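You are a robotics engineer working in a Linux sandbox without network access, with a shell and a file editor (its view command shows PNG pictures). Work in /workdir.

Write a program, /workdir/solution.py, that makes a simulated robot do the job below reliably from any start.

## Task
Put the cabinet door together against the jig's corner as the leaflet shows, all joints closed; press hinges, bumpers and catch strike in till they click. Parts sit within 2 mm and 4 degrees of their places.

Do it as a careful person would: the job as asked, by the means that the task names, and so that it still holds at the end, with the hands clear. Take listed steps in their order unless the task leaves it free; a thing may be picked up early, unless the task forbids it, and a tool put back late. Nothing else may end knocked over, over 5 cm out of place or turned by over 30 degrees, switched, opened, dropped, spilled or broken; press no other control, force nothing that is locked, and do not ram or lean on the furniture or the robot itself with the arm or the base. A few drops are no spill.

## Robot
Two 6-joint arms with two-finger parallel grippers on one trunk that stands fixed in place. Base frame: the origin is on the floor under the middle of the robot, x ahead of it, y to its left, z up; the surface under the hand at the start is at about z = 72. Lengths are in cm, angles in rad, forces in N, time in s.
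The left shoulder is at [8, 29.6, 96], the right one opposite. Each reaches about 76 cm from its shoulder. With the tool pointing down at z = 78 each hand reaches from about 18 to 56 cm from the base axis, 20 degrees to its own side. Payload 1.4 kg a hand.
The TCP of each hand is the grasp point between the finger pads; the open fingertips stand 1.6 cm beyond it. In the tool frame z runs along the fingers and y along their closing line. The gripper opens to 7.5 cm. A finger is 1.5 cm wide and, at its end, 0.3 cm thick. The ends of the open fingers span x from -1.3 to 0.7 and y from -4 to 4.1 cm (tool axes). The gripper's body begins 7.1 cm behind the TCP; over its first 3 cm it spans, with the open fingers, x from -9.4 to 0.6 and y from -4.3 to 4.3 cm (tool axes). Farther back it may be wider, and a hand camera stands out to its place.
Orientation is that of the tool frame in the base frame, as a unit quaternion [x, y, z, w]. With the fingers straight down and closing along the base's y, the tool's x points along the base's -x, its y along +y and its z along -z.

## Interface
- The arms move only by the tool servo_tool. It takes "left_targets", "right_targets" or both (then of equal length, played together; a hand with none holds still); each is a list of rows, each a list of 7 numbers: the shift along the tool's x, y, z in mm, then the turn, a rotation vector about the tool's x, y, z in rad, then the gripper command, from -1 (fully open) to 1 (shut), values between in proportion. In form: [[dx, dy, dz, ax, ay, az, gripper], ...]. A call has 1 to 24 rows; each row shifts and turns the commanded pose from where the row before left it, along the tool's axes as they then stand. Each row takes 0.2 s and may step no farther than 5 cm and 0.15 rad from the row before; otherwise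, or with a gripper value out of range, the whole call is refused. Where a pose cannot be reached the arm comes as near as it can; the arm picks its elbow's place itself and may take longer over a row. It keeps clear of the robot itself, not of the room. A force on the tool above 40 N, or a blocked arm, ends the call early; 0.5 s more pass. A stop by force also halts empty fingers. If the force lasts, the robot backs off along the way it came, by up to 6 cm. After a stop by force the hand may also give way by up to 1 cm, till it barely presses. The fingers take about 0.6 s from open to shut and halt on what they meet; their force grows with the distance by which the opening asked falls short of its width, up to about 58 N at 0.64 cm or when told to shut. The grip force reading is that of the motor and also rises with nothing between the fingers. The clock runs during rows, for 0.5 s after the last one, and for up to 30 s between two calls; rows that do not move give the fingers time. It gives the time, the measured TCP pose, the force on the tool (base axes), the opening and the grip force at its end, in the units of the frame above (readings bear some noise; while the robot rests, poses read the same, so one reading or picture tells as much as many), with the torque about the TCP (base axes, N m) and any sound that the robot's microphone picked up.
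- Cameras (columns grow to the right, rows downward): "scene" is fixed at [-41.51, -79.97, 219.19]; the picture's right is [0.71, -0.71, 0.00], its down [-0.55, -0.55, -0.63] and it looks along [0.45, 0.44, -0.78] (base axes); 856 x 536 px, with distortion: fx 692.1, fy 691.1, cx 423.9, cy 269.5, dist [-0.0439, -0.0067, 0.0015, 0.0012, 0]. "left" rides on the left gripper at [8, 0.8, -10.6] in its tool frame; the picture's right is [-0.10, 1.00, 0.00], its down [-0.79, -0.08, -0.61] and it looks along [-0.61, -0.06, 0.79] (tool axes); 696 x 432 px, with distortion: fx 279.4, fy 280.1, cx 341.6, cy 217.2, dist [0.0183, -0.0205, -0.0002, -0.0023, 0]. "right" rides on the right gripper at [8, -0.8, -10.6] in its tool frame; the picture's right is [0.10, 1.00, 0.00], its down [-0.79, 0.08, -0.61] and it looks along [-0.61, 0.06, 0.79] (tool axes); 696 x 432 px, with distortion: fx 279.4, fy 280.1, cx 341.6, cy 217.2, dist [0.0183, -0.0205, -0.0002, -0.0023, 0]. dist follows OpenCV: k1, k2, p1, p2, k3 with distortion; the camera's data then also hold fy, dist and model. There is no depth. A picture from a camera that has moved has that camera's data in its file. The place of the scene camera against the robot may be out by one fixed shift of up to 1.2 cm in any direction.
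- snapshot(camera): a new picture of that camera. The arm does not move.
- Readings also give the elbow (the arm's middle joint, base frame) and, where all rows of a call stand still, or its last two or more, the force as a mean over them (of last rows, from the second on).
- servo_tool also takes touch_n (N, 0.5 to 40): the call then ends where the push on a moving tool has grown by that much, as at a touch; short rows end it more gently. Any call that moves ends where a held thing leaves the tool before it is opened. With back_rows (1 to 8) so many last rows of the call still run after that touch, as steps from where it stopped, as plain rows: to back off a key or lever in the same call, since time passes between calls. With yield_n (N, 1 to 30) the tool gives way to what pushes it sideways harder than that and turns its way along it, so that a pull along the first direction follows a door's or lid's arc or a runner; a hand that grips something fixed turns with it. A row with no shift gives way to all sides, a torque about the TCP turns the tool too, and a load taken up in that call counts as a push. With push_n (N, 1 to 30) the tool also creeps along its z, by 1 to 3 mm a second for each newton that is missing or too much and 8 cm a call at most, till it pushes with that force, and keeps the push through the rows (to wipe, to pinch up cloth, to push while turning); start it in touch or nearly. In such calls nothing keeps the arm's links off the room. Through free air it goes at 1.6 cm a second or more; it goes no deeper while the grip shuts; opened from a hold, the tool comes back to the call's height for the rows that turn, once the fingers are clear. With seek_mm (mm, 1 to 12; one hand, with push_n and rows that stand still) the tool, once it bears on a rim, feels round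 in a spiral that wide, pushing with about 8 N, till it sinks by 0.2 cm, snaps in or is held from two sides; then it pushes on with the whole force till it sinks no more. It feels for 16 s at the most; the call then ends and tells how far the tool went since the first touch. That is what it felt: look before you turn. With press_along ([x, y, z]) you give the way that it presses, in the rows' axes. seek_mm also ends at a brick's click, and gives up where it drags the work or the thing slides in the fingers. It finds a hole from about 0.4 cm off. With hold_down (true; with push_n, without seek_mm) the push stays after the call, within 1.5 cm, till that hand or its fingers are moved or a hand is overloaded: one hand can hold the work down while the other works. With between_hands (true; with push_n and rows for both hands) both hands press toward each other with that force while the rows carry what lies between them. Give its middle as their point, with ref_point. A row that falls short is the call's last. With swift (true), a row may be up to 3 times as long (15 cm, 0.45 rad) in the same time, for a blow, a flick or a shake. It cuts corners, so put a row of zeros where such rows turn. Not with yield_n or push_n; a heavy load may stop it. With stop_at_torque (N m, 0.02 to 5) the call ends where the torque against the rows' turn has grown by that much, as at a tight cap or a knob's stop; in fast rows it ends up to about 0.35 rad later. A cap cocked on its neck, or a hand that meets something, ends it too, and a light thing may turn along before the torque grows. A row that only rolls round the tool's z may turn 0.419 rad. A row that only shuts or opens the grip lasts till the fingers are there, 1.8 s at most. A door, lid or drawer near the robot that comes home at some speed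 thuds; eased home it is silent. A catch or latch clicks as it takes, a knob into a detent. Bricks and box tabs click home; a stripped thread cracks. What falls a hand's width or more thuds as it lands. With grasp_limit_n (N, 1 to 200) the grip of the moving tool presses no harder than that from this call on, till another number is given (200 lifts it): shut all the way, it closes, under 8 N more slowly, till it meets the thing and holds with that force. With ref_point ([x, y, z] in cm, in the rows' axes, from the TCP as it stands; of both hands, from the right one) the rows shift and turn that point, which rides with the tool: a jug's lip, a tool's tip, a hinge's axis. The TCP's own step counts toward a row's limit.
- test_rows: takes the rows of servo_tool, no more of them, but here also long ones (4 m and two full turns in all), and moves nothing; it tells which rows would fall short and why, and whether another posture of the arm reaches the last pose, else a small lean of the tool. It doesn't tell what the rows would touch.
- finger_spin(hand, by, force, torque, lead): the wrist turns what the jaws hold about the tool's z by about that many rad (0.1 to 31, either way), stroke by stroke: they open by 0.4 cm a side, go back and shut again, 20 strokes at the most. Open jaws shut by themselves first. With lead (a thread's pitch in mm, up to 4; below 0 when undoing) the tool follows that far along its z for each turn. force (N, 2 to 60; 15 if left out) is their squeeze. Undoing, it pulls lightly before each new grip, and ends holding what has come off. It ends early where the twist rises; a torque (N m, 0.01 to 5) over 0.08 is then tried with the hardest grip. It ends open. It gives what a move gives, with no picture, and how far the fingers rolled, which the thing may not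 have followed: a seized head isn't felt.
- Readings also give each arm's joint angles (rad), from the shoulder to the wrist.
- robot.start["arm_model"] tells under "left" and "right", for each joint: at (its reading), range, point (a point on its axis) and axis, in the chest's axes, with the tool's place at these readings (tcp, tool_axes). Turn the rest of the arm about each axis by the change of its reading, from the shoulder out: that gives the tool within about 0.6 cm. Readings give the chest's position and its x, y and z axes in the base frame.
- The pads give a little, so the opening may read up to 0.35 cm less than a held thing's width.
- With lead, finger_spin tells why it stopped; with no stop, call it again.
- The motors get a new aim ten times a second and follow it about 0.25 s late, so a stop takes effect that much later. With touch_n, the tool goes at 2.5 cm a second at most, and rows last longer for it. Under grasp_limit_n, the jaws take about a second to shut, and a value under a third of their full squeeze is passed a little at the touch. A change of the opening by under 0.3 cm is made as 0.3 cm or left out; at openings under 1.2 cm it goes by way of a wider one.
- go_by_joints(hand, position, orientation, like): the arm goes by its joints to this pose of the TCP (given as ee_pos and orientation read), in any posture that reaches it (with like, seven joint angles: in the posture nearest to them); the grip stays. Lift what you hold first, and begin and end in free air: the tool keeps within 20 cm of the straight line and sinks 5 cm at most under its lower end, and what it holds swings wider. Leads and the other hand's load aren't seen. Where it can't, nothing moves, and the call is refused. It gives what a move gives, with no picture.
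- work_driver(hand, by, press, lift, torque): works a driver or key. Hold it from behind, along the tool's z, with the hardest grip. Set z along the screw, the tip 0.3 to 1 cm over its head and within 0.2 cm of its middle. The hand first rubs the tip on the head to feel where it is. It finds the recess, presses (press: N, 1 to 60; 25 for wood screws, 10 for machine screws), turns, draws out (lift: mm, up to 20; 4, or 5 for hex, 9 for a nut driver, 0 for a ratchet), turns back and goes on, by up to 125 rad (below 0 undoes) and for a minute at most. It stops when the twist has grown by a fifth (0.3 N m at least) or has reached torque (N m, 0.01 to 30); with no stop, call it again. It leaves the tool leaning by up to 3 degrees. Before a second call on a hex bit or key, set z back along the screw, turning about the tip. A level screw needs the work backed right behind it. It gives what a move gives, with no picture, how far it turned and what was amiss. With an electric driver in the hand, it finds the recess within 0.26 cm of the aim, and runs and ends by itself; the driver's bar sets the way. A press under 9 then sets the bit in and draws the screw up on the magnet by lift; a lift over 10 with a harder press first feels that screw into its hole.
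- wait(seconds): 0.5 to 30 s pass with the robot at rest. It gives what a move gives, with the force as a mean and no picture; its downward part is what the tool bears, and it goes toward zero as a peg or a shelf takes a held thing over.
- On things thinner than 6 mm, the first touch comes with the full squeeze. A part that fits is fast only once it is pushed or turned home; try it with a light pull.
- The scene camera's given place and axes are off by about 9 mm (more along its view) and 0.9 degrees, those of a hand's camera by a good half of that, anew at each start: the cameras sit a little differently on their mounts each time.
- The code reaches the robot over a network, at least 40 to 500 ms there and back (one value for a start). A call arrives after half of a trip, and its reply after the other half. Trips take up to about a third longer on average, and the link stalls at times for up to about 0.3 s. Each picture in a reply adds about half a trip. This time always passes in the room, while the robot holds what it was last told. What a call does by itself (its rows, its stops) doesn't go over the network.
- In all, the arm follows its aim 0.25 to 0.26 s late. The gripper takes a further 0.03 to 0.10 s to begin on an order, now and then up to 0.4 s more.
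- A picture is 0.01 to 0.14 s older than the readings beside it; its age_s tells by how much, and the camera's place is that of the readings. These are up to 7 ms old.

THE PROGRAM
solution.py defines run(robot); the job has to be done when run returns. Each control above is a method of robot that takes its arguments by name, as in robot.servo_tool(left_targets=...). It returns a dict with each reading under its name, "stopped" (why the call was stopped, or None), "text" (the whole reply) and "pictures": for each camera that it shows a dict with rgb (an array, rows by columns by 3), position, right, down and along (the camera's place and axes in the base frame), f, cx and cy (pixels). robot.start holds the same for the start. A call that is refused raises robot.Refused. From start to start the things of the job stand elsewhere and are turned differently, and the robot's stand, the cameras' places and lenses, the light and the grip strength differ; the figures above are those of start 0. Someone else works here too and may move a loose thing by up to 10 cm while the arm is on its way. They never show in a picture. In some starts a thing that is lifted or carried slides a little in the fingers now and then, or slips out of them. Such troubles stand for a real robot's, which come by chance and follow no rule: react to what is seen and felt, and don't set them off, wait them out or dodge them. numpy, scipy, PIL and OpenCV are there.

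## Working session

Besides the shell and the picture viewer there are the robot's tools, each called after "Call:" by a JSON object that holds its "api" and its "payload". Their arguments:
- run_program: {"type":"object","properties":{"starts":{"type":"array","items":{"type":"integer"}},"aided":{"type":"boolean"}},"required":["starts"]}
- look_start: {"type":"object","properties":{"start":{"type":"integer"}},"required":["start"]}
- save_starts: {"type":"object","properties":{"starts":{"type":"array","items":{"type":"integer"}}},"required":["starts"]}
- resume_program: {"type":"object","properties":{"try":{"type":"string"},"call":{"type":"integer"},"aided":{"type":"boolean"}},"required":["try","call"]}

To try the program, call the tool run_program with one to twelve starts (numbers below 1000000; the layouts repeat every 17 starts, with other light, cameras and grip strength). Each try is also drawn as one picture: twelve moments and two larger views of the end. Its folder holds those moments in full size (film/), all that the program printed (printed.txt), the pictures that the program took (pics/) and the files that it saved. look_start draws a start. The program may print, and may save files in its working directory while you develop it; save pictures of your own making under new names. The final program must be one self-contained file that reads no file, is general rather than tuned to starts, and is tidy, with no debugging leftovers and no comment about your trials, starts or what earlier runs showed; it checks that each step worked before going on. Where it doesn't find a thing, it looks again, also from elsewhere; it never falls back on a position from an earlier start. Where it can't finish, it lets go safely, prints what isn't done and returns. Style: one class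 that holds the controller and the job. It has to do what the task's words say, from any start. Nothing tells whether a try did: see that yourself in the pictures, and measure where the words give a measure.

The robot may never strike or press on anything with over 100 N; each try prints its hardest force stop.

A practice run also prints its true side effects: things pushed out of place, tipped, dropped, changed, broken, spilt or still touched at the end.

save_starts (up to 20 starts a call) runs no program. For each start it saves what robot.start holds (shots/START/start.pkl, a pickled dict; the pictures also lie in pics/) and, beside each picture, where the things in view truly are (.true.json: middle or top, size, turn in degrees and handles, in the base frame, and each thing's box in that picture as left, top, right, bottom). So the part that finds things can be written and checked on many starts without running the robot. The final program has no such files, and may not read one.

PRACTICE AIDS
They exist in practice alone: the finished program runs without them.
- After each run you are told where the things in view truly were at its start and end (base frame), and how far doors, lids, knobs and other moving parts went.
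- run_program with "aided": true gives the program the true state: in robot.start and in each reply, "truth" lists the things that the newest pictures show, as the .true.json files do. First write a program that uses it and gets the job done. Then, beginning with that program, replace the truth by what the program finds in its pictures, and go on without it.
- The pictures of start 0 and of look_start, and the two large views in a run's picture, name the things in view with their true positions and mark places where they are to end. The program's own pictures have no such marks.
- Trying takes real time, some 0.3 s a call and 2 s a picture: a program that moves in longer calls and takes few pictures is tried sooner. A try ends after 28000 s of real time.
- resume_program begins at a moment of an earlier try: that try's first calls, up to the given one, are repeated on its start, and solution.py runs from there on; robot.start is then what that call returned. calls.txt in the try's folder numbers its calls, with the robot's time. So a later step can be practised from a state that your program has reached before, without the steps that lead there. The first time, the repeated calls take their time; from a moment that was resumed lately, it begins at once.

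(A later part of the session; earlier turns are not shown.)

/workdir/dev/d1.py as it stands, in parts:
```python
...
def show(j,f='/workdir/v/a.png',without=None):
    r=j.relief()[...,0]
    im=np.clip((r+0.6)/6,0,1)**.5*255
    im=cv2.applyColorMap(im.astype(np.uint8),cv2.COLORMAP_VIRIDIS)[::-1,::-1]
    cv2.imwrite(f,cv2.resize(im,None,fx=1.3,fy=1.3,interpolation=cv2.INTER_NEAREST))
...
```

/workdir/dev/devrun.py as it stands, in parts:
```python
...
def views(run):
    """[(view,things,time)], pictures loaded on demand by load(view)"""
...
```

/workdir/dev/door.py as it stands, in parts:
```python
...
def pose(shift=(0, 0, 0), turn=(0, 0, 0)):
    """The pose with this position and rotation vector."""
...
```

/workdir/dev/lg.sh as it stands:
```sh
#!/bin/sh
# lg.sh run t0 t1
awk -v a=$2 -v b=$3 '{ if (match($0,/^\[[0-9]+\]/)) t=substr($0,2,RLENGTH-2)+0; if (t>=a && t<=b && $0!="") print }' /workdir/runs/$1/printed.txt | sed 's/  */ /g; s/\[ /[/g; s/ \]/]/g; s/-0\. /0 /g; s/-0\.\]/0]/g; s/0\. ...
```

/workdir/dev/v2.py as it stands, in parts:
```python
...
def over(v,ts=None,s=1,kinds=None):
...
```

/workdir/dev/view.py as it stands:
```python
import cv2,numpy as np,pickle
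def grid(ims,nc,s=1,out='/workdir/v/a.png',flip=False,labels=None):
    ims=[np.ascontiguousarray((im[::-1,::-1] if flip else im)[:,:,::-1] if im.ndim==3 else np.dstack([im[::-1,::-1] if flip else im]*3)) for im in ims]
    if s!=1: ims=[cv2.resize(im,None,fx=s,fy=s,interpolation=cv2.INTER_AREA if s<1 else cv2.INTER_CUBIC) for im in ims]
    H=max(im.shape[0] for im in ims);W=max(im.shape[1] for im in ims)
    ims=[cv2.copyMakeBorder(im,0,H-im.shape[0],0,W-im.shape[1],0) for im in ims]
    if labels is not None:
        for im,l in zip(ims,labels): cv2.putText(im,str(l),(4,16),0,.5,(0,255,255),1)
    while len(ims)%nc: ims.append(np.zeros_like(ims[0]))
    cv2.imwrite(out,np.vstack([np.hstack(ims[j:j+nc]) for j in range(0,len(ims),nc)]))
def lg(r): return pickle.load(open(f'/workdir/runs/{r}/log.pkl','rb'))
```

```bash
cd /workdir; sh dev/lg.sh 042_start100 1900 2700 200
```

```text
[1901] plan bumper l inf = inf+2.7+inf+0.0 GOAL [-21.3 -2. 1.9] 1.0 z [-0.87 0.5 0.] [0 0 1.] cam 0.0 0.0 w 1.4 0.6 
[1901] plan bumper l 9.1 = 2.0+2.6+4.5+0.0 GOAL [-21.3 -2. 1.9] 1.0 z [0.34 0.17 -0.92] [0 -0.38 -0.92] cam 0.4 0.4 w 1.4 1.1 
[1901] plan bumper l 5.8 = 2.1+0.3+3.4+0.0 GOAL [-21.3 -2. 2.3] 1.0 z [0.34 0.17 -0.92] [0 -0.38 -0.92] cam 0.4 0.4 w 1.4 1.9 
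[1917] fit bumper 0.64 0.54 [0.34 0.06 0 0 0 0.] [2.32 -35.38 0.45]
[1935] closed 0.0 [-0.05 -0.03 0.05 0 0 0]
[1936] FAILED RuntimeError('the fingers missed the bumper')
[1962] again bumper 0.06 [2.09 -35.45 0.5]
[1962] find bumper 0.61 [0.93 -35.8 0.42] [0 0 1.]
[1985] close 0.62 [1.33 -35.43 0.21] [-0.98 0.19 0.]
[1985] find bumper 0.14 [2.17 -25.11 0.64] [0.11 0.99 0.]
[1985] find bumper 0.14 [2.12 -27.36 0.14] [-0.01 -1. 0.]
[1985] find bumper 0.13 [2.68 -24.03 2.91] [0.22 -0.97 0.]
[1985] plan bumper l 24.2 = 9.4+2.1+12.7+0.0 GOAL [-21.3 -2. 2.3] 1.0 z [0.6 -0.11 -0.79] [-0.57 -0.56 -0.61] cam -0.6 0.8 w 1.4 1.1 
[1999] fit bumper 0.82 0.71 [0.04 -0.49 0 0 0 0.15] [1.37 -35.92 0.21]
[2016] ground -0.11682242145810884
[2017] fit bumper 0.86 0.76 [0.22 -0.09 -0.07 0 0 -0.05] [1.59 -36. 0.03]
[2028] closed 1.25 [0.11 -0.04 0.12 -0.01 -0.01 0.]
[2031] fit bumper 0.81 0.48 [0.01 0 0.04 0 0 0] [1.74 -36. 4.13]
[2031] in hand True 1.25 [0.96 0 1.71]
 [2037.8] TEXT heard: pop
[2042] anchor 0.46 [0.15 -0.06 0.12 -0.08 0 0.17]
[2042] fit catch stile 0.23 0.23 [-0.13 0.06 0 0 0 0.01] [-20.48 -13.49 0.95]
[2053] anchor 0.93 [-0.06 -0.04 -0.04 0.43 -0.04 -0.14]
[2053] anchor 0.81 [0 0.07 -0.01 0.26 0.02 0.1]
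[2053] consensus 0.35>0.91
[2053] fit catch stile 0.91 0.35 [-0.92 -0.5 0 0 0 -0.03] [-21.28 -14.05 0.95]
[2059] fit bumper 0.78 0.71 [-0.03 -0.03 0.01 0 0 0.] [-21.21 -1.96 5.18]
[2059] in hand True 1.25 [0.99 0 1.7]
[2066] fit catch stile 0.95 0.95 [0.01 -0.02 -0.22 0 0 0] [-21.27 -14.07 0.73]
[2066] fit bumper 0.68 0.44 [-0.02 -0.02 0 0 0 0.] [-22.21 -3.07 2.56]
[2066] at [-0.63 -0.12 0.] way [0.71 0.7 0.] turn [0.43 -0.75 0.13]
[2072] touched 0 [-0.26 -0.23 -0.14] 0.14
[2076] swept [0.19 0.04 -0.34] 0.34
[2077] wiggled 3.5 [0.19 0.05 -0.37] 0.37
[2079] wiggled 5 [0.15 -0.07 -0.63] 0.63
[2085] fingertips 0 [0.07 0.25 -0.97] 4.3
[2092] fit catch stile 0.86 0.86 [0.11 0.06 -0.04 0 0 0.] [-21.17 -13.99 0.91]
[2092] fit bumper 0.75 0.7 [0.04 0.04 -0.05 0 0 0.] [-21.83 -2.48 1.85]
[2100] press 6 [0.08 -0.14 0.17] [0.5, -0.4, 10.4]
 [2101.5] TEXT heard: snap
[2102] press 12 [0.07 -0.18 0.08] [0.0, -0.3, 13.5]
[2106] fingertips 0 [0.07 0.25 -0.97] 3.4
[2110] fit catch stile 0.86 0.86 [0.11 0.08 -0.11 0 0 0] [-21.17 -13.97 0.84]
[2110] fit bumper 0.82 0.76 [0.03 -0.02 -0.06 0 0 0.] [-21.84 -2.54 1.84]
[2118] press 6 [0.14 -0.06 0.16] [-3.5, -0.1, 12.5]
[2119] press 12 [0.21 -0.07 0.14] [-0.5, 0.3, 16.5]
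[2121] press 18 [0.07 -0.1 0.07] [0.5, 0.8, 23.2]
[2122] press 24 [-0.03 -0.14 -0.07] [0.8, 2.0, 27.2]
[2124] press 30 [-0.2 -0.16 -0.18] [1.4, 0.3, 29.4]
 [2124.9] TEXT stopped in row 2 (left hand): the force on the tool passed its limit at 44 N (the readings are from after the stop); the commanded pose is now the measured one
[2125] STOPPED stopped in row 2 (left hand): the force on the tool passed its limit at 44 N (the readings are from after the stop); the commanded pose is now the measured one
[2126] jab [0.55 0 0.22] [0.9, 0.7, 2.4]
[2133] press 6 [0.05 -0.01 0.18] [0.0, 0.5, 9.5]
[2134] press 12 [0.09 -0.04 0.17] [0.2, 0.5, 16.1]
[2136] press 18 [0.1 -0.01 0.12] [1.0, -0.3, 20.0]
[2137] press 24 [-0.26 -0.07 -0.09] [0.1, 0.1, 24.7]
[2139] press 30 [-0.32 -0.13 -0.16] [1.4, 1.6, 27.6]
 [2139.7] TEXT stopped in row 3 (left hand): the force on the tool passed its limit at 44 N (the readings are from after the stop); the commanded pose is now the measured one
[2140] STOPPED stopped in row 3 (left hand): the force on the tool passed its limit at 44 N (the readings are from after the stop); the commanded pose is now the measured one
[2141] jab [0.06 -0.01 0.22] [-2.6, -0.3, 2.0]
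[2147] press 6 [-0.02 -0.06 0.13] [-1.0, -0.8, 12.6]
[2149] press 12 [0.04 -0.05 0.11] [-0.9, 0.3, 16.8]
[2150] press 18 [0.08 -0.1 0.08] [-1.3, 0.3, 24.0]
[2152] press 24 [-0.27 -0.14 -0.15] [0.2, 0.4, 25.9]
[2153] press 30 [-0.31 -0.16 -0.17] [0.3, 1.6, 27.5]
 [2154.3] TEXT stopped in row 3 (left hand): the force on the tool passed its limit at 42 N (the readings are from after the stop); the commanded pose is now the measured one
[2154] STOPPED stopped in row 3 (left hand): the force on the tool passed its limit at 42 N (the readings are from after the stop); the commanded pose is now the measured one
[2155] jab [0.03 -0.1 0.24] [0.3, -0.3, 0.4]
CHECKPOINT h4 call 1138 t 2159.7
 cpu 322 rss 308
[2160] plan bumper l 25.6 = 12.8+2.3+10.5+0.0 GOAL [-22.7 -25.5 2.3] 1.0 z [0.61 -0.35 -0.71] [0.02 0.71 -0.71] cam -0.7 0.7 w 1.4 1.1 
[2176] fit bumper 0.87 0.69 [0.46 0.16 0 0 0 0.08] [-18.53 11.41 0.1]
[2195] ground 0.04861557919655746
[2196] fit bumper 0.89 0.82 [0.05 -0.02 -0.07 0 0 0.02] [-18.48 11.4 0.08]
[2205] closed 1.25 [0.08 0.14 0.08 0 0 0.]
[2208] fit bumper 0.89 0.71 [0.01 -0.01 0.09 0 0 0] [-18.36 11.51 4.21]
[2208] in hand True 1.25 [0.92 0.01 1.61]
[2218] anchor 0.72 [-0.06 0.02 0.06 0.09 0.02 -0.05]
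[2218] fit catch stile 0.93 0.93 [0.17 -0.17 0 0 0 -0.01] [-21.1 -14.22 0.95]
[2221] fit bumper 0.87 0.51 [0 -0.01 0 0 0 0.] [-22.69 -25.6 5.36]
[2221] in hand True 1.25 [0.91 0.01 1.61]
[2231] fit catch stile 0.92 0.92 [-0.06 0.03 -0.11 0 0 0] [-21.17 -14.19 0.84]
[2231] fit bumper 0.76 0.43 [0 -0.02 0 0 0 0.] [-22.71 -26.55 2.7]
[2231] at [-0.89 -0.19 0.] way [0.26 0.97 0.] turn [0.46 0.02 -0.07]
[2236] touched 0 [-0.38 -0.11 0.01] -0.01
[2241] swept [0.17 -0.05 -0.26] 0.26
[2242] wiggled 3.5 [0.19 -0.02 -0.28] 0.28
[2244] wiggled 5 [0.2 0.01 -0.23] 0.23
[2247] wiggled 6 [0.26 -0.01 -0.17] 0.17
[2250] wiggled 7 [0.21 -0.01 -0.23] 0.23
[2252] wiggled 7 [0.16 0.09 -0.07] 0.07
[2257] swept [0.19 -0.05 -0.31] 0.31
[2258] wiggled 3.5 [0.19 -0.06 -0.25] 0.25
[2260] wiggled 5 [0.21 -0.02 -0.22] 0.22
[2263] wiggled 6 [0.24 -0.04 -0.19] 0.19
[2265] wiggled 7 [0.19 -0.03 -0.22] 0.22
[2268] wiggled 7 [0.15 0.02 -0.05] 0.05
[2275] swept [0.24 -0.1 -0.31] 0.31
[2276] wiggled 3.5 [0.2 -0.1 -0.22] 0.22
[2278] wiggled 5 [0.27 -0.08 -0.23] 0.23
[2281] wiggled 6 [0.26 -0.13 -0.19] 0.19
[2283] wiggled 7 [0.22 -0.11 -0.23] 0.23
[2286] wiggled 7 [0.19 -0.07 -0.06] 0.06
[2287] fit catch stile 0.93 0.93 [0.02 0.11 0.06 0 0 0.] [-21.09 -14.11 1.01]
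[2287] at [0.09 0.01 -0.22] way [0.26 0.97 0.] turn [2.61 -0.05 0.15]
[2293] touched 0 [-0.37 -0.13 -0.07] -0.09
[2297] swept [0.13 -0.12 -0.42] 0.26
[2298] wiggled 3.5 [0.16 -0.1 -0.4] 0.24
[2301] wiggled 5 [0.18 -0.09 -0.4] 0.23
[2304] wiggled 6 [0.22 -0.1 -0.34] 0.18
[2306] wiggled 7 [0.14 -0.09 -0.38] 0.22
[2308] wiggled 7 [0.13 -0.02 -0.22] 0.06
[2314] swept [0.14 -0.09 -0.44] 0.28
[2315] wiggled 3.5 [0.15 -0.07 -0.41] 0.25
[2317] wiggled 5 [0.19 -0.05 -0.39] 0.22
[2320] wiggled 6 [0.22 -0.11 -0.33] 0.17
[2322] wiggled 7 [0.15 -0.11 -0.39] 0.23
[2325] wiggled 7 [0.19 -0.08 -0.32] 0.15
[2327] wiggled 7 [0.22 -0.07 -0.33] 0.17
[2329] wiggled 7 [0.23 -0.13 -0.33] 0.17
[2330] fit catch stile 0.93 0.93 [0.06 0.23 0.06 0 0 0.01] [-21.04 -13.98 1.01]
[2330] at [0.09 -0.04 -0.32] way [0.26 0.97 0.] turn [-0.95 -2.57 -0.76]
[2336] touched 0.12 [-0.37 0.13 -0.05] -0.10
[2340] swept [0.72 0.22 -0.11] -0.04
[2341] fit catch stile 0.85 0.85 [0.04 0.1 -0.06 0 0 0.01] [-21.06 -14.12 0.89]
[2341] at [0.86 0.23 -0.01] way [0.26 0.97 0.] turn [0.7 0.1 0.03]
[2346] touched -0.12 [-0.09 -0.26 -0.04] -0.00
[2350] swept [0.77 -0.05 -0.02] -0.02
[2351] fit catch stile 0.81 0.81 [0.02 0.09 -0.07 0 0 0.01] [-21.08 -14.13 0.88]
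[2351] at [0.78 -0.06 -0.02] way [0.26 0.97 0.] turn [1.04 0.27 -0.11]
[2357] touched 0 [-0.21 -0.18 -0.05] 0.01
[2361] swept [0.18 -0.09 -0.3] 0.27
[2362] wiggled 3.5 [0.22 -0.06 -0.3] 0.26
[2365] wiggled 5 [0.22 -0.04 -0.26] 0.23
[2368] wiggled 6 [0.24 -0.08 -0.22] 0.18
[2370] wiggled 7 [0.19 -0.07 -0.26] 0.23
[2372] wiggled 7 [0.26 -0.05 -0.23] 0.19
[2374] wiggled 7 [0.25 -0.01 -0.23] 0.19
[2376] wiggled 7 [0.25 -0.1 -0.23] 0.20
[2377] fit catch stile 0.93 0.93 [0.09 0.22 0.04 0 0 0.01] [-21.01 -14. 0.99]
[2377] at [0.1 -0.04 -0.33] way [0.26 0.97 0.] turn [-1.21 -2.63 -0.53]
[2383] touched 0.24 [-0.27 0.18 -0.09] -0.05
[2387] swept [0.93 0.29 -0.12] -0.02
[2388] fit catch stile 0.65 0.65 [0.09 0.14 -0.08 0 0 0.01] [-21.01 -14.08 0.87]
[2388] at [1.01 0.31 -0.01] way [0.26 0.97 0.] turn [0.94 0.33 -0.09]
[2393] touched -0.24 [-0.15 -0.41 -0.04] 0.00
[2398] swept [0.64 -0.29 -0.01] -0.02
[2399] fit catch stile 0.75 0.75 [0.07 0.04 -0.09 0 0 0.01] [-21.03 -14.18 0.86]
[2399] at [0.74 -0.29 0] way [0.26 0.97 0.] turn [0.85 0.34 -0.09]
[2404] touched 0.36 [-0.14 0.19 0] -0.02
[2408] swept [0.81 0.44 0.01] -0.03
[2410] fit catch stile 0.78 0.78 [0.1 0.13 -0.07 0 0 0.01] [-21.01 -14.09 0.88]
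[2410] at [0.73 0.44 -0.02] way [0.26 0.97 0.] turn [1.3 0.37 -0.12]
[2415] touched -0.36 [-0.22 -0.51 -0.05] 0.01
[2419] swept [1.01 -0.27 -0.05] 0.01
[2419] FAILED RuntimeError("the bumper doesn't go into its hole")
[2432] fit bumper 0.85 0.7 [0.01 0 0.04 0 0 0] [-18.49 11.47 3.13]
[2432] in hand True 1.25 [0.86 0.01 1.2]
[2437] put 0.06 [0 -0.14 0.08 -0.02 -0.01 0.01]
[2452] again bumper 0.96 [-18.72 11.33 -0.03]
[2452] plan bumper l 28.6 = 15.8+2.3+10.6+0.0 GOAL [-22.6 -25.7 2.3] 1.0 z [0.65 -0.28 -0.71] [0.03 0.71 -0.71] cam -0.7 0.7 w 1.4 1.1 
[2467] fit bumper 0.84 0.66 [0.33 -0.1 0 0 0 -0.02] [-18.39 11.24 0.1]
[2480] ground 0.050505611260639904
[2481] fit bumper 0.83 0.8 [0.03 0.02 -0.04 0 0 0.03] [-18.36 11.25 0.11]
[2488] closed 1.25 [0.05 -0.11 0.04 0 -0.01 -0.01]
[2491] fit bumper 0.88 0.71 [0.02 -0.02 0.12 0 0 0] [-18.22 11.29 4.32]
[2491] in hand True 1.25 [0.84 0.01 1.53]
[2501] anchor 0.73 [-0.01 0.05 0.01 0.09 -0.12 0.03]
[2501] fit catch stile 0.92 0.92 [0.13 0.06 0 0 0 0.01] [-20.97 -14.16 0.95]
[2504] fit bumper 0.82 0.55 [0 0.02 0 0 0 0] [-22.57 -25.49 5.26]
[2504] in hand True 1.25 [0.86 0.01 1.53]
[2514] fit catch stile 0.69 0.69 [-0.02 0.03 -0.14 0 0 0] [-20.99 -14.13 0.81]
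[2514] fit bumper 0.77 0.45 [0 0 0 0 0 0.] [-22.58 -26.5 2.66]
[2514] at [-0.93 -0.04 0.] way [0.26 0.97 0.] turn [0.46 0.07 -0.18]
[2519] touched 0 [-0.45 -0.11 0.03] -0.03
[2524] swept [0.12 -0.02 -0.31] 0.31
[2525] wiggled 3.5 [0.16 -0.01 -0.26] 0.26
[2527] wiggled 5 [0.16 0.03 -0.27] 0.27
[2530] wiggled 6 [0.17 0.02 -0.22] 0.22
[2532] wiggled 7 [0.12 0 -0.26] 0.26
[2535] wiggled 7 [0.15 0.04 -0.21] 0.21
[2537] wiggled 7 [0.16 0.02 -0.24] 0.24
[2539] wiggled 7 [0.17 -0.01 -0.23] 0.23
[2540] fit catch stile 0.93 0.93 [-0.04 0.14 0.02 0 0 0.] [-21.01 -14.02 0.97]
[2540] at [0.05 -0.04 -0.39] way [0.26 0.97 0.] turn [-0.82 -2.44 -0.41]
[2545] touched 0 [-0.31 0.11 -0.1] -0.06
[2549] swept [0.03 -0.04 -0.47] 0.31
[2551] wiggled 3.5 [-0.02 0 -0.43] 0.27
[2553] wiggled 5 [0.07 0.02 -0.43] 0.27
[2556] wiggled 6 [0.08 -0.01 -0.38] 0.22
[2558] wiggled 7 [0.05 -0.01 -0.45] 0.29
[2560] wiggled 7 [0.07 0.02 -0.39] 0.23
[2562] wiggled 7 [0.06 0.03 -0.4] 0.24
[2564] wiggled 7 [0.06 -0.05 -0.39] 0.23
[2566] fit catch stile 0.92 0.92 [-0.04 0.14 0.03 0 0 0.] [-21.02 -14.02 0.98]
[2566] at [0.07 -0.04 -0.4] way [0.26 0.97 0.] turn [-0.84 -2.58 -0.07]
[2571] touched 0.12 [-0.44 0.12 -0.14] -0.03
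[2575] swept [0.64 0.31 -0.1] -0.07
[2576] fit catch stile 0.82 0.82 [-0.03 0.06 -0.07 0 0 0.] [-21. -14.09 0.88]
[2576] at [0.72 0.34 -0.02] way [0.26 0.97 0.] turn [0.9 0.31 0.08]
[2582] touched -0.12 [-0.25 -0.24 -0.07] -0.01
[2585] swept [0.12 0 -0.41] 0.33
[2586] wiggled 3.5 [0.04 0.05 -0.39] 0.30
[2589] wiggled 5 [0.13 0.07 -0.35] 0.26
[2592] wiggled 6 [0.15 0.05 -0.33] 0.25
[2594] wiggled 7 [0.09 0.04 -0.35] 0.26
[2596] wiggled 7 [0.18 0.06 -0.31] 0.22
[2598] wiggled 7 [0.14 0.06 -0.31] 0.23
[2600] wiggled 7 [0.14 0.01 -0.32] 0.23
[2601] fit catch stile 0.93 0.93 [-0.05 0.16 0.02 0 0 0.] [-21.02 -13.99 0.97]
[2601] at [0.05 -0.01 -0.38] way [0.26 0.97 0.] turn [-1.03 -2.77 -0.28]
[2607] touched 0 [-0.46 -0.1 -0.14] -0.01
[2611] swept [0.03 -0.02 -0.47] 0.32
[2612] wiggled 3.5 [0 -0.01 -0.46] 0.31
[2614] wiggled 5 [0.05 0.01 -0.41] 0.27
[2617] wiggled 6 [0.09 -0.01 -0.39] 0.24
[2619] wiggled 7 [0.03 -0.01 -0.44] 0.29
[2622] wiggled 7 [0.09 0 -0.38] 0.23
[2624] wiggled 7 [0.06 0.05 -0.37] 0.22
[2626] wiggled 7 [0.07 -0.03 -0.39] 0.24
[2627] fit catch stile 0.92 0.92 [-0.03 0.18 0 0 0 0.] [-21.01 -13.98 0.95]
[2627] at [0.07 -0.03 -0.38] way [0.26 0.97 0.] turn [-0.85 -3.01 -0.45]
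[2632] touched 0.24 [-0.35 0.15 -0.11] -0.04
[2636] swept [0.7 0.32 -0.08] -0.07
[2637] fit catch stile 0.89 0.89 [-0.03 0.03 -0.08 0 0 0.] [-21.01 -14.12 0.87]
[2637] at [0.84 0.36 -0.01] way [0.26 0.97 0.] turn [1.15 0.44 -0.02]
[2643] touched -0.24 [-0.19 -0.36 -0.05] -0.03
[2647] swept [0.75 -0.22 -0.04] -0.04
[2648] fit catch stile 0.91 0.91 [-0.03 0.02 -0.09 0 0 0.] [-21. -14.13 0.86]
[2648] at [0.77 -0.22 -0.01] way [0.26 0.97 0.] turn [1.19 0.4 -0.05]
[2654] touched 0.36 [-0.17 0.18 -0.02] -0.03
[2658] swept [0.71 0.41 0.02] -0.07
[2659] fit catch stile 0.75 0.75 [-0.03 0.07 -0.05 0 0 0.] [-21. -14.09 0.9]
[2659] at [0.67 0.39 -0.03] way [0.26 0.97 0.] turn [1.35 0.52 0.04]
[2664] touched -0.36 [-0.31 -0.51 -0.08] -0.02
[2668] swept [0.86 -0.38 -0.05] -0.05
[2668] FAILED RuntimeError("the bumper doesn't go into its hole")
[2681] fit bumper 0.86 0.71 [0.01 0 0.04 0 0 0] [-18.26 11.44 3.26]
[2681] in hand True 1.25 [0.82 0.01 1.27]
[2688] put 0.05 [0.22 -0.15 0.07 -0.01 -0.01 -0.01]
```

```bash
cd /workdir; cat dev/devrun.py; cat dev/p6.py
```

```text
import os; os.environ['OPENBLAS_NUM_THREADS']='1'
import pickle,time,sys,io,json,zlib
import numpy as np,cv2
cv2.setNumThreads(1)
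import door
from door import *
np.set_printoptions(precision=2,suppress=True,linewidth=220)
KINDS={v.name:v for v in vars(door).values() if isinstance(v,SimpleNamespace) and hasattr(v,'pieces')}
T0=time.time();LIMIT=[7500];SEEN={}
class Late(BaseException): pass
class Rec:
    def __init__(s,robot,n=0):
        s._r=robot; s.start=robot.start; s.Refused=robot.Refused; s.n=n; s.log=[]
    def __getattr__(s,name):
        f=getattr(s._r,name)
        def g(**kw):
            if time.time()-T0>LIMIT[0]: LIMIT[0]=1e9; raise Late
            r=f(**kw); s.n+=1
            odd=[l for l in r.get('text','').split('\n') if l and name!='snapshot' and not l.startswith(('stops so far','left_','right_','chest ','time'))]
            odd=[l for l in odd if SEEN.setdefault(l[:14],[]).append(0) or len(SEEN[l[:14]])<3 or any(w in l for w in ('heard','stopped','reach','commanded','short'))]
            if odd: print('  [%s] TEXT'%r.get('time'),' | '.join(odd)[:300])
            return r
        return g
class P(pickle.Pickler):
    def persistent_id(s,o):
        if isinstance(o,SimpleNamespace) and hasattr(o,'pieces') and KINDS.get(getattr(o,'name',0)) is o: return o.name
        if isinstance(o,Rec): return 'robot'
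class U(pickle.Unpickler):
    def persistent_load(s,i): return None if i=='robot' else KINDS[i]
def dump(o,f):
    with open(f,'wb') as h: P(h).dump(o)
def undump(f): return U(open(f,'rb')).load()
def save(job,name):
    d=dict(job.__dict__); d.pop('troubles'); d['reply']={k:v for k,v in d['reply'].items() if k!='pictures'}
    if name!='cal':
        for a in job.arms: a.views=[]
    dump((job.robot.n,d),f'ck_{name}.pkl'); print('CHECKPOINT',name,'call',job.robot.n,'t',job.reply.get('time'))
def restore(path,robot,cls=DoorJob):
    n,d=undump(path); job=cls.__new__(cls); job.__dict__.update(d); job.robot=Rec(robot,n) if robot is not None else None
    for a in job.arms:
        for k,v in dict(force=np.zeros(3),point=FINGERTIP,origin=None).items(): a.__dict__.setdefault(k,v)
    job.__dict__.setdefault('clicks',0); job.__dict__.setdefault('step',None)
    job.__dict__.setdefault('anchors',job.things[:1])
    for t in job.things: t.__dict__.setdefault('riders',[]); t.__dict__.setdefault('home',False); t.__dict__.setdefault('tried',[]); t.__dict__.setdefault('clicked',False)
    for t in job.things:
        if 'goal' not in t.__dict__: t.goal=min((g for k,g,_,_ in DOOR if k is t.kind),key=lambda g:length((g-t.pose)[:3,3]),default=None) if t.home else None
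    job.troubles=(RuntimeError,ValueError,cv2.error)+((robot.Refused,) if robot is not None else ())
    if robot is not None: job.read(robot.start)
    return job
def layout(robot):
    """which of the 17 layouts, by the folder's name"""
    i=int(os.getcwd().split('start')[-1])%17
    return i,pickle.load(open('/workdir/dev/lay.pkl','rb'))[i]
def things(j):
    for t in j.things[2:]: print('  ',t.kind.name,apply(t.pose,[t.kind.middle])[0],'z',t.pose[:3,2],'yaw %.0f'%np.degrees(np.arctan2(t.pose[1,1],t.pose[0,1])))
def door7(robot):
    j=restore('/workdir/runs/022_start7/ck_d.pkl',robot);k=restore('/workdir/runs/025_start7/ck_cal.pkl',None)
    j.wall=k.wall;j.clutter=k.clutter;j.things+=[t for t in k.things if t.kind.rims is None]
    j.all(CATCH_STILE)[0].pose=pose([-20.25,-14,.95]);j.all(HINGE_STILE)[0].pose=pose([-2.75,-14,.95])
    return j
def ck(j,name): j.read(j.robot.wait(seconds=.5)); save(j,name)
def keep(j):
    """keeps the data of all views; the pictures are in pics/"""
    snap=DoorJob.snapshot
    def s(self,arm):
        v=snap(self,arm)
        with open('views.pkl','ab') as h: P(h).dump(({k:x for k,x in vars(v).items() if k not in('rgb','tones','clear')},arm.bench,arm.mount,[(t.kind,t.pose.copy(),t.home) for t in self.things],self.reply['time']))
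        return v
    DoorJob.snapshot=s
    def note(self,*w):
        print(f"[{self.reply['time']:.0f}]",*w)
        if w[0]=='FAILED' and 'RuntimeError' not in w[1]: traceback.print_exc(file=sys.stdout)
    DoorJob.note=note
    DoorJob.checkpoint=lambda self,name:(ck(self,name),print('  cpu %.0f rss %d'%(time.process_time(),resource.getrusage(0).ru_maxrss//1024)),things(self) if name in('cal','x') else 0)
import resource,glob,traceback
def views(run):
    """[(view,things,time)], pictures loaded on demand by load(view)"""
    out=[];h=open(f'/workdir/runs/{run}/views.pkl','rb')
    pics=sorted(glob.glob(f'/workdir/runs/{run}/pics/*.png'),key=lambda f:int(f.split('/')[-1].split('_')[0]))
    while True:
        try: d,bench,mount,ts,t=U(h).load()
        except EOFError: break
        v=SimpleNamespace(**d,bench=bench,mount=mount,time=t,things=[SimpleNamespace(kind=k,pose=f,home=o,riders=[],tried=[]) for k,f,o in ts]);out.append(v)
    for v,f in zip(out[::-1],pics[::-1]): v.file=f
    return out
def load(v):
    if not hasattr(v,'rgb'):
        v.rgb=cv2.imread(v.file)[:,:,::-1].copy();v.clear=clear_of_gripper(v,v.mount)
        if v.bench is not None: v.tones=toned(v.rgb,v.bench)
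    return v
def whole(robot):
    j=DoorJob(Rec(robot)); keep(j)
    try: j.run()
    except (Exception,Late):
        traceback.print_exc(file=sys.stdout); ck(j,'crash')
    print('\n'*40+'END cpu %.0f wall %.0f'%(time.process_time(),time.time()-T0),'home',''.join(t.kind.name[0] for t in j.things if t.home))
# whole job on a kinematic fake robot: plans and routes
from p2 import *
import door as D
D.FRICTION[:]=0; D.marks_seen=lambda *a:1
class Fake:
    class Refused(Exception): pass
    def __init__(s,j):
        s.j=j;s.t=0;s.n=0;s.p={a.hand:a.reading for a in j.arms};s.o={a.hand:a.opening for a in j.arms};s.w={};s.heard=''
    def rep(s):
        r=dict(stopped=None,time=s.t,text=s.heard);s.heard='';s.n+=1;s.t+=.3
        for h,p in s.p.items():
            r[h+'_ee_pos']=p[:3,3];r[h+'_orientation']=Rotation.from_matrix(p[:3,:3]).as_quat();r[h+'_joint angles']=np.insert(inverse(h,p),2,0);r[h+'_opening']=s.o[h];r[h+'_ft_force']=0
        return r
    def servo_tool(s,**kw):
        for h in HANDS:
            rows=kw.get(h+'_targets')
            if rows is None: continue
            for r in np.array(rows):
                assert length(r[:3])<=50 and length(r[3:6])<=.15
                s.p[h]=s.p[h]@pose(r[:3]/10,r[3:6])
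                if slack(inverse(h,s.p[h]))<0: print('   !!UNREACH',h,inverse(h,s.p[h]))
            s.o[h]=(1-r[6])/2*7.5
            if s.o[h]<.01: s.o[h]=s.w.get(h,0)
            else: s.w.pop(h,0) if not s.picking else 0
            n=len(rows)
        s.t+=.5+.2*n
        return s.rep()
    picking=False
    def wait(s,seconds): s.t+=seconds; return s.rep()
    def go_by_joints(s,**k): return s.rep()
QUIET=('  fit',' closed',' in hand',' put',' at',' touched',' swept',' wiggled',' press',' pushed','  short','SEATED',' ground',' dragged',' jab',' push')
DoorJob.note=lambda s,*w:0 if w[0].startswith(QUIET) else print('  [%.0f]'%s.robot.t,*w)
DoorJob.snapshot=lambda s,a:(s.robot.wait(1.5),SimpleNamespace(pose=np.eye(4)))[1]
DoorJob.refit=lambda s,t,*a,**k:t.pose
DoorJob.correction=lambda s,*a:np.eye(4)
DoorJob.find_again=lambda s,t:s.look(t.pose[:3,3],24,2)
def wrap(name,f):
    o=getattr(DoorJob,name); setattr(DoorJob,name,lambda s,*a,**k:f(o,s,*a,**k))
def pick(o,s,t,step):
    s.robot.w[step.arm.hand]=step.width-.1; s.robot.picking=True
    try: return o(s,t,step)
    finally: s.robot.picking=False
wrap('pick',pick)
def touch(o,s,arm,tool): s.descend(arm,tool,1); return 0
wrap('touch',touch)
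def push(o,s,t,way,force):
    p=t.pose;o(s,t,way,force); d=(t.goal-p)[:3,3]; shift_to(t,pose(d*way+way[0]*d*Z)@p)
wrap('push',push)
def drag(o,s,t,sh): p=t.pose;print('   DRAG',sh);o(s,t,sh);t.pose=pose(sh)@p
wrap('drag',drag)
def insert(o,s,step,stile,seat):
    p=stile.pose;s.travel(step.arm,s.hover(step.arm,step.release@step.arm.grasp,3));s.descend(step.arm,step.release@step.arm.grasp,1)
wrap('insert',insert)
def bear(o,s,arm,tool):
    give=np.abs(bearing(arm,forward(arm.hand,joints_for(arm,tool)),Z)/STIFFNESS).max(); print('     static %.0f N'%(.16/give),'q3 %.2f'%arm.joints[2])
    s.clicks+=not arm.held
wrap('bear_down',bear)
oroute=D.route
def route(arm,relief,goal,load):
    t0=time.time();way=oroute(arm,relief,goal,load); dt=time.time()-t0
    path=np.concatenate([between(arm,*p,np.linspace(0,1,25)) for p in zip(way,way[1:])])
    r=room(arm,relief,path,arm.opening,load,0,True); away=length(twist_between(np.array([arm.tool,goal])[:,None],path)*np.repeat([1,12],3)).min(0)
    bad=np.minimum(.45,.2*away-.3)-r
    if bad.max()>0.25 or dt>4: print('     ROUTE',arm.hand,'short %.2f at %d/%d away %.1f room %.2f'%(bad.max(),bad.argmax(),len(path),away[bad.argmax()],r[bad.argmax()]),arm.tool[:3,3],goal[:3,3],'dt %.1f'%dt,'held' if arm.held else '')
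    return way
D.route=route
REAL={int(f.split('start')[1].split('/')[0])%17:f for f in sorted(glob.glob('/workdir/runs/0[34][0-9]_start*/ck_cal.pkl')) if f.split('/')[3]>='037'}
REAL={**{int(f[9:-4]):f for f in glob.glob('cache/cal*.pkl')},**{k:f for k,f in REAL.items() if f.split('/')[3]>='040'}}
for i in map(int,sys.argv[1:]):
    if i in REAL: j=restore(REAL[i],None)
    else:
        j=synth(i,False); j.clutter[(j.clutter<4)]=BENCH; j.anchors=j.things[:1]
        if len(j.all(PLANK))<3: j.things.append(thing_at(PLANK,pose([-15,15,-.3])))
        for t in j.things: t.home=False
    print('layout',i,CORN[i],'real' if i in REAL else '',flush=True); t0=time.time()
    j.robot=Fake(j);j.troubles=(RuntimeError,)
    for a in j.arms: a.command=a.reading;a.trim*=0;a.held=None;a.asked=a.opening
    j.read(j.robot.rep())
    try:
        j.clear_jig(); j.build(); j.fit_hardware(); j.close_up()
        for a in j.arms: j.park(a)
    except RuntimeError as e: print('FAIL',e)
    print('cpu %.0f'%(time.time()-t0),'calls',j.robot.n,'t %.0f'%j.robot.t,flush=True)
```

```bash
cd /workdir/dev; cat v2.py; python3 v2.py 042_start100 2031 2042 2231 2287 2330 2432
```

```text
from devrun import *
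from view import grid as show
def bright(im): return np.clip(255*(im/255.*(90/max(np.median(im),20)))**.8,0,255).astype(np.uint8)
def over(v,ts=None,s=1,kinds=None):
    load(v);im=cv2.resize(bright(v.rgb),None,fx=s,fy=s,interpolation=cv2.INTER_CUBIC)
    for t in (v.things if ts is None else ts):
        k,f=t.kind,t.pose
        if kinds and k.name not in kinds: continue
        e=silhouette(v,k.pieces,inv(v.pose)@f) if k.rims is None else k.rims
        sp,ok=project(v,apply(f,e[:,0]))
        for p in (sp[ok]+.5)*s-.5: cv2.circle(im,(int(round(p[0])),int(round(p[1]))),int(s>1.5),(255,0,0),-1)
    return im
if __name__=='__main__':
    V=views(sys.argv[1])
    if len(sys.argv)==2: print([(i,round(v.time),v.hand[0]) for i,v in enumerate(V)]);sys.exit()
    T=[float(a) for a in sys.argv[2:]]; W=[min(V,key=lambda v:abs(v.time-t)) for t in T]
    show([over(v) for v in W],min(2,len(W)) if len(W)<5 else 3,1 if len(W)<5 else .75,labels=['%.0f'%v.time for v in W])
```

View /workdir/v/a.png

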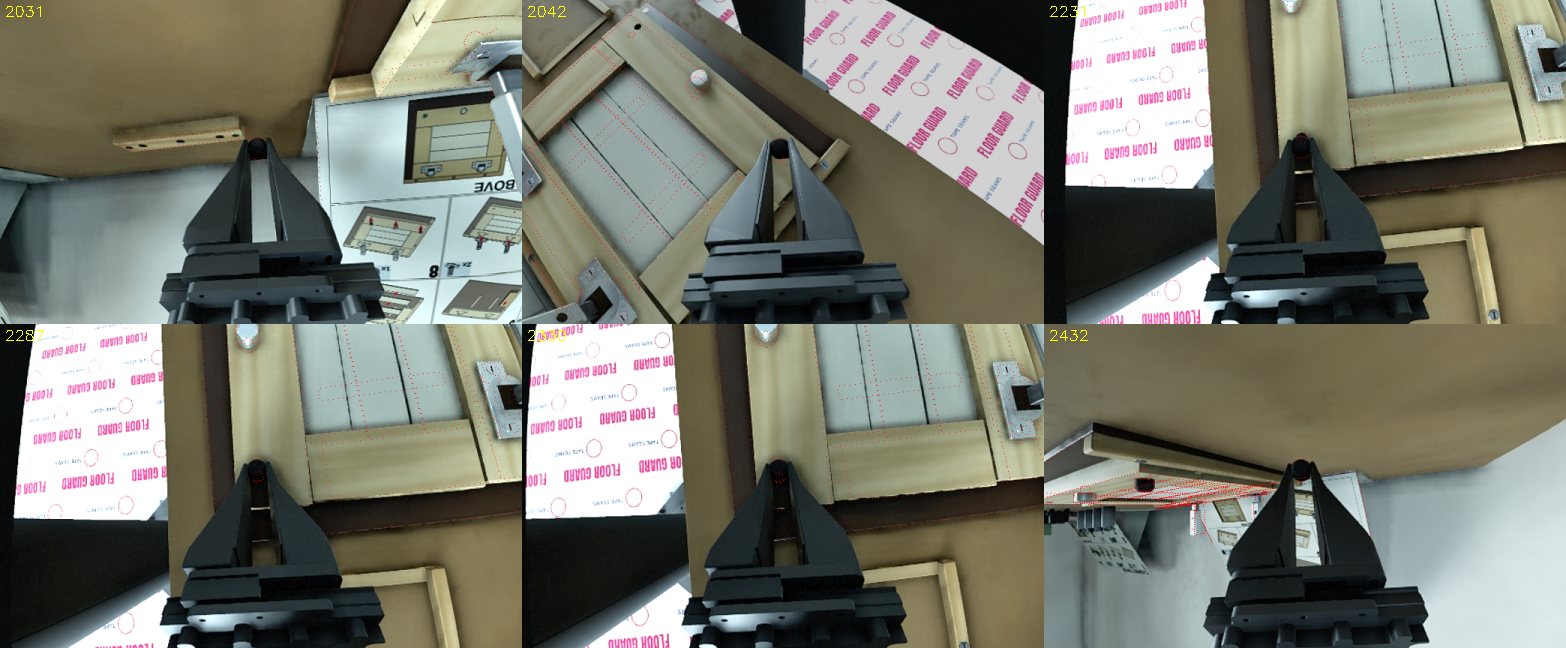

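```bash
cd /workdir/dev; grep -n -A3 "t *=* *203[0-9]\| 203[0-9]\." ../runs/042_start100/calls.txt | head -30; ls ../runs/042_start100; cat > q1.py <<'E'
from v2 import *
V=views('042_start100')
W=[min(V,key=lambda v:abs(v.time-t)) for t in (1999,2017,2031,2042)]
for v in W:
    tool=v.pose@inv(v.mount); print(v.time,'tool',tool[:3,3],'z',tool[:3,2],'x',tool[:3,0],'cam',v.pose[:3,3],v.joints)
for t in W[2].things:
    if t.kind is HINGE: print(t.pose[:3,3],t.pose[:3,0])
show([over(v) for v in W],2,1,labels=['%.0f'%v.time for v in W])
E
python3 q1.py
```

```text
1056:1056 2030.1 s servo_tool
1057:1057 2031.2 s wait
1058:1058 2031.4 s snapshot
1059:1059 2037.8 s servo_tool
1060-1060 2040.7 s servo_tool
1061-1061 2041.8 s wait
1062-1062 2042.0 s snapshot
calls.txt
ck_b1.pkl
ck_b2.pkl
ck_b3.pkl
ck_b4.pkl
ck_b5.pkl
ck_b6.pkl
ck_b7.pkl
ck_cal.pkl
ck_clear.pkl
ck_crash.pkl
ck_h1.pkl
ck_h2.pkl
ck_h3.pkl
ck_h4.pkl
film
film.png
pics
printed.txt
solution.py
views.pkl
1999.2 tool [ -0.36 -35.17   4.39] z [ 0.6  -0.11 -0.79] x [-0.78  0.15 -0.61] cam [-13.2  -32.1    8.16] [0.68 0.91 1.44 0.15 1.9  0.41]
2016.8 tool [ -0.25 -35.87   1.01] z [ 0.61 -0.03 -0.79] x [-0.79  0.03 -0.61] cam [-13.4  -34.64   4.78] [0.7  1.02 1.36 0.16 1.98 0.57]
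2031.2 tool [  0.03 -35.85   5.07] z [ 0.61 -0.05 -0.79] x [-0.79  0.06 -0.61] cam [-13.07 -34.09   8.77] [0.7  0.93 1.36 0.24 1.96 0.52]
2041.8 tool [-20.4   -1.48   6.97] z [-0.56 -0.56 -0.61] x [-0.44 -0.43  0.79] cam [-18.24   1.63  20.17] [-0.35  1.08  1.48  1.43  1.28  0.28]
[-2.25 -6.    1.9 ] [1. 0. 0.]
[ -2.25 -22.     1.9 ] [1. 0. 0.]
```

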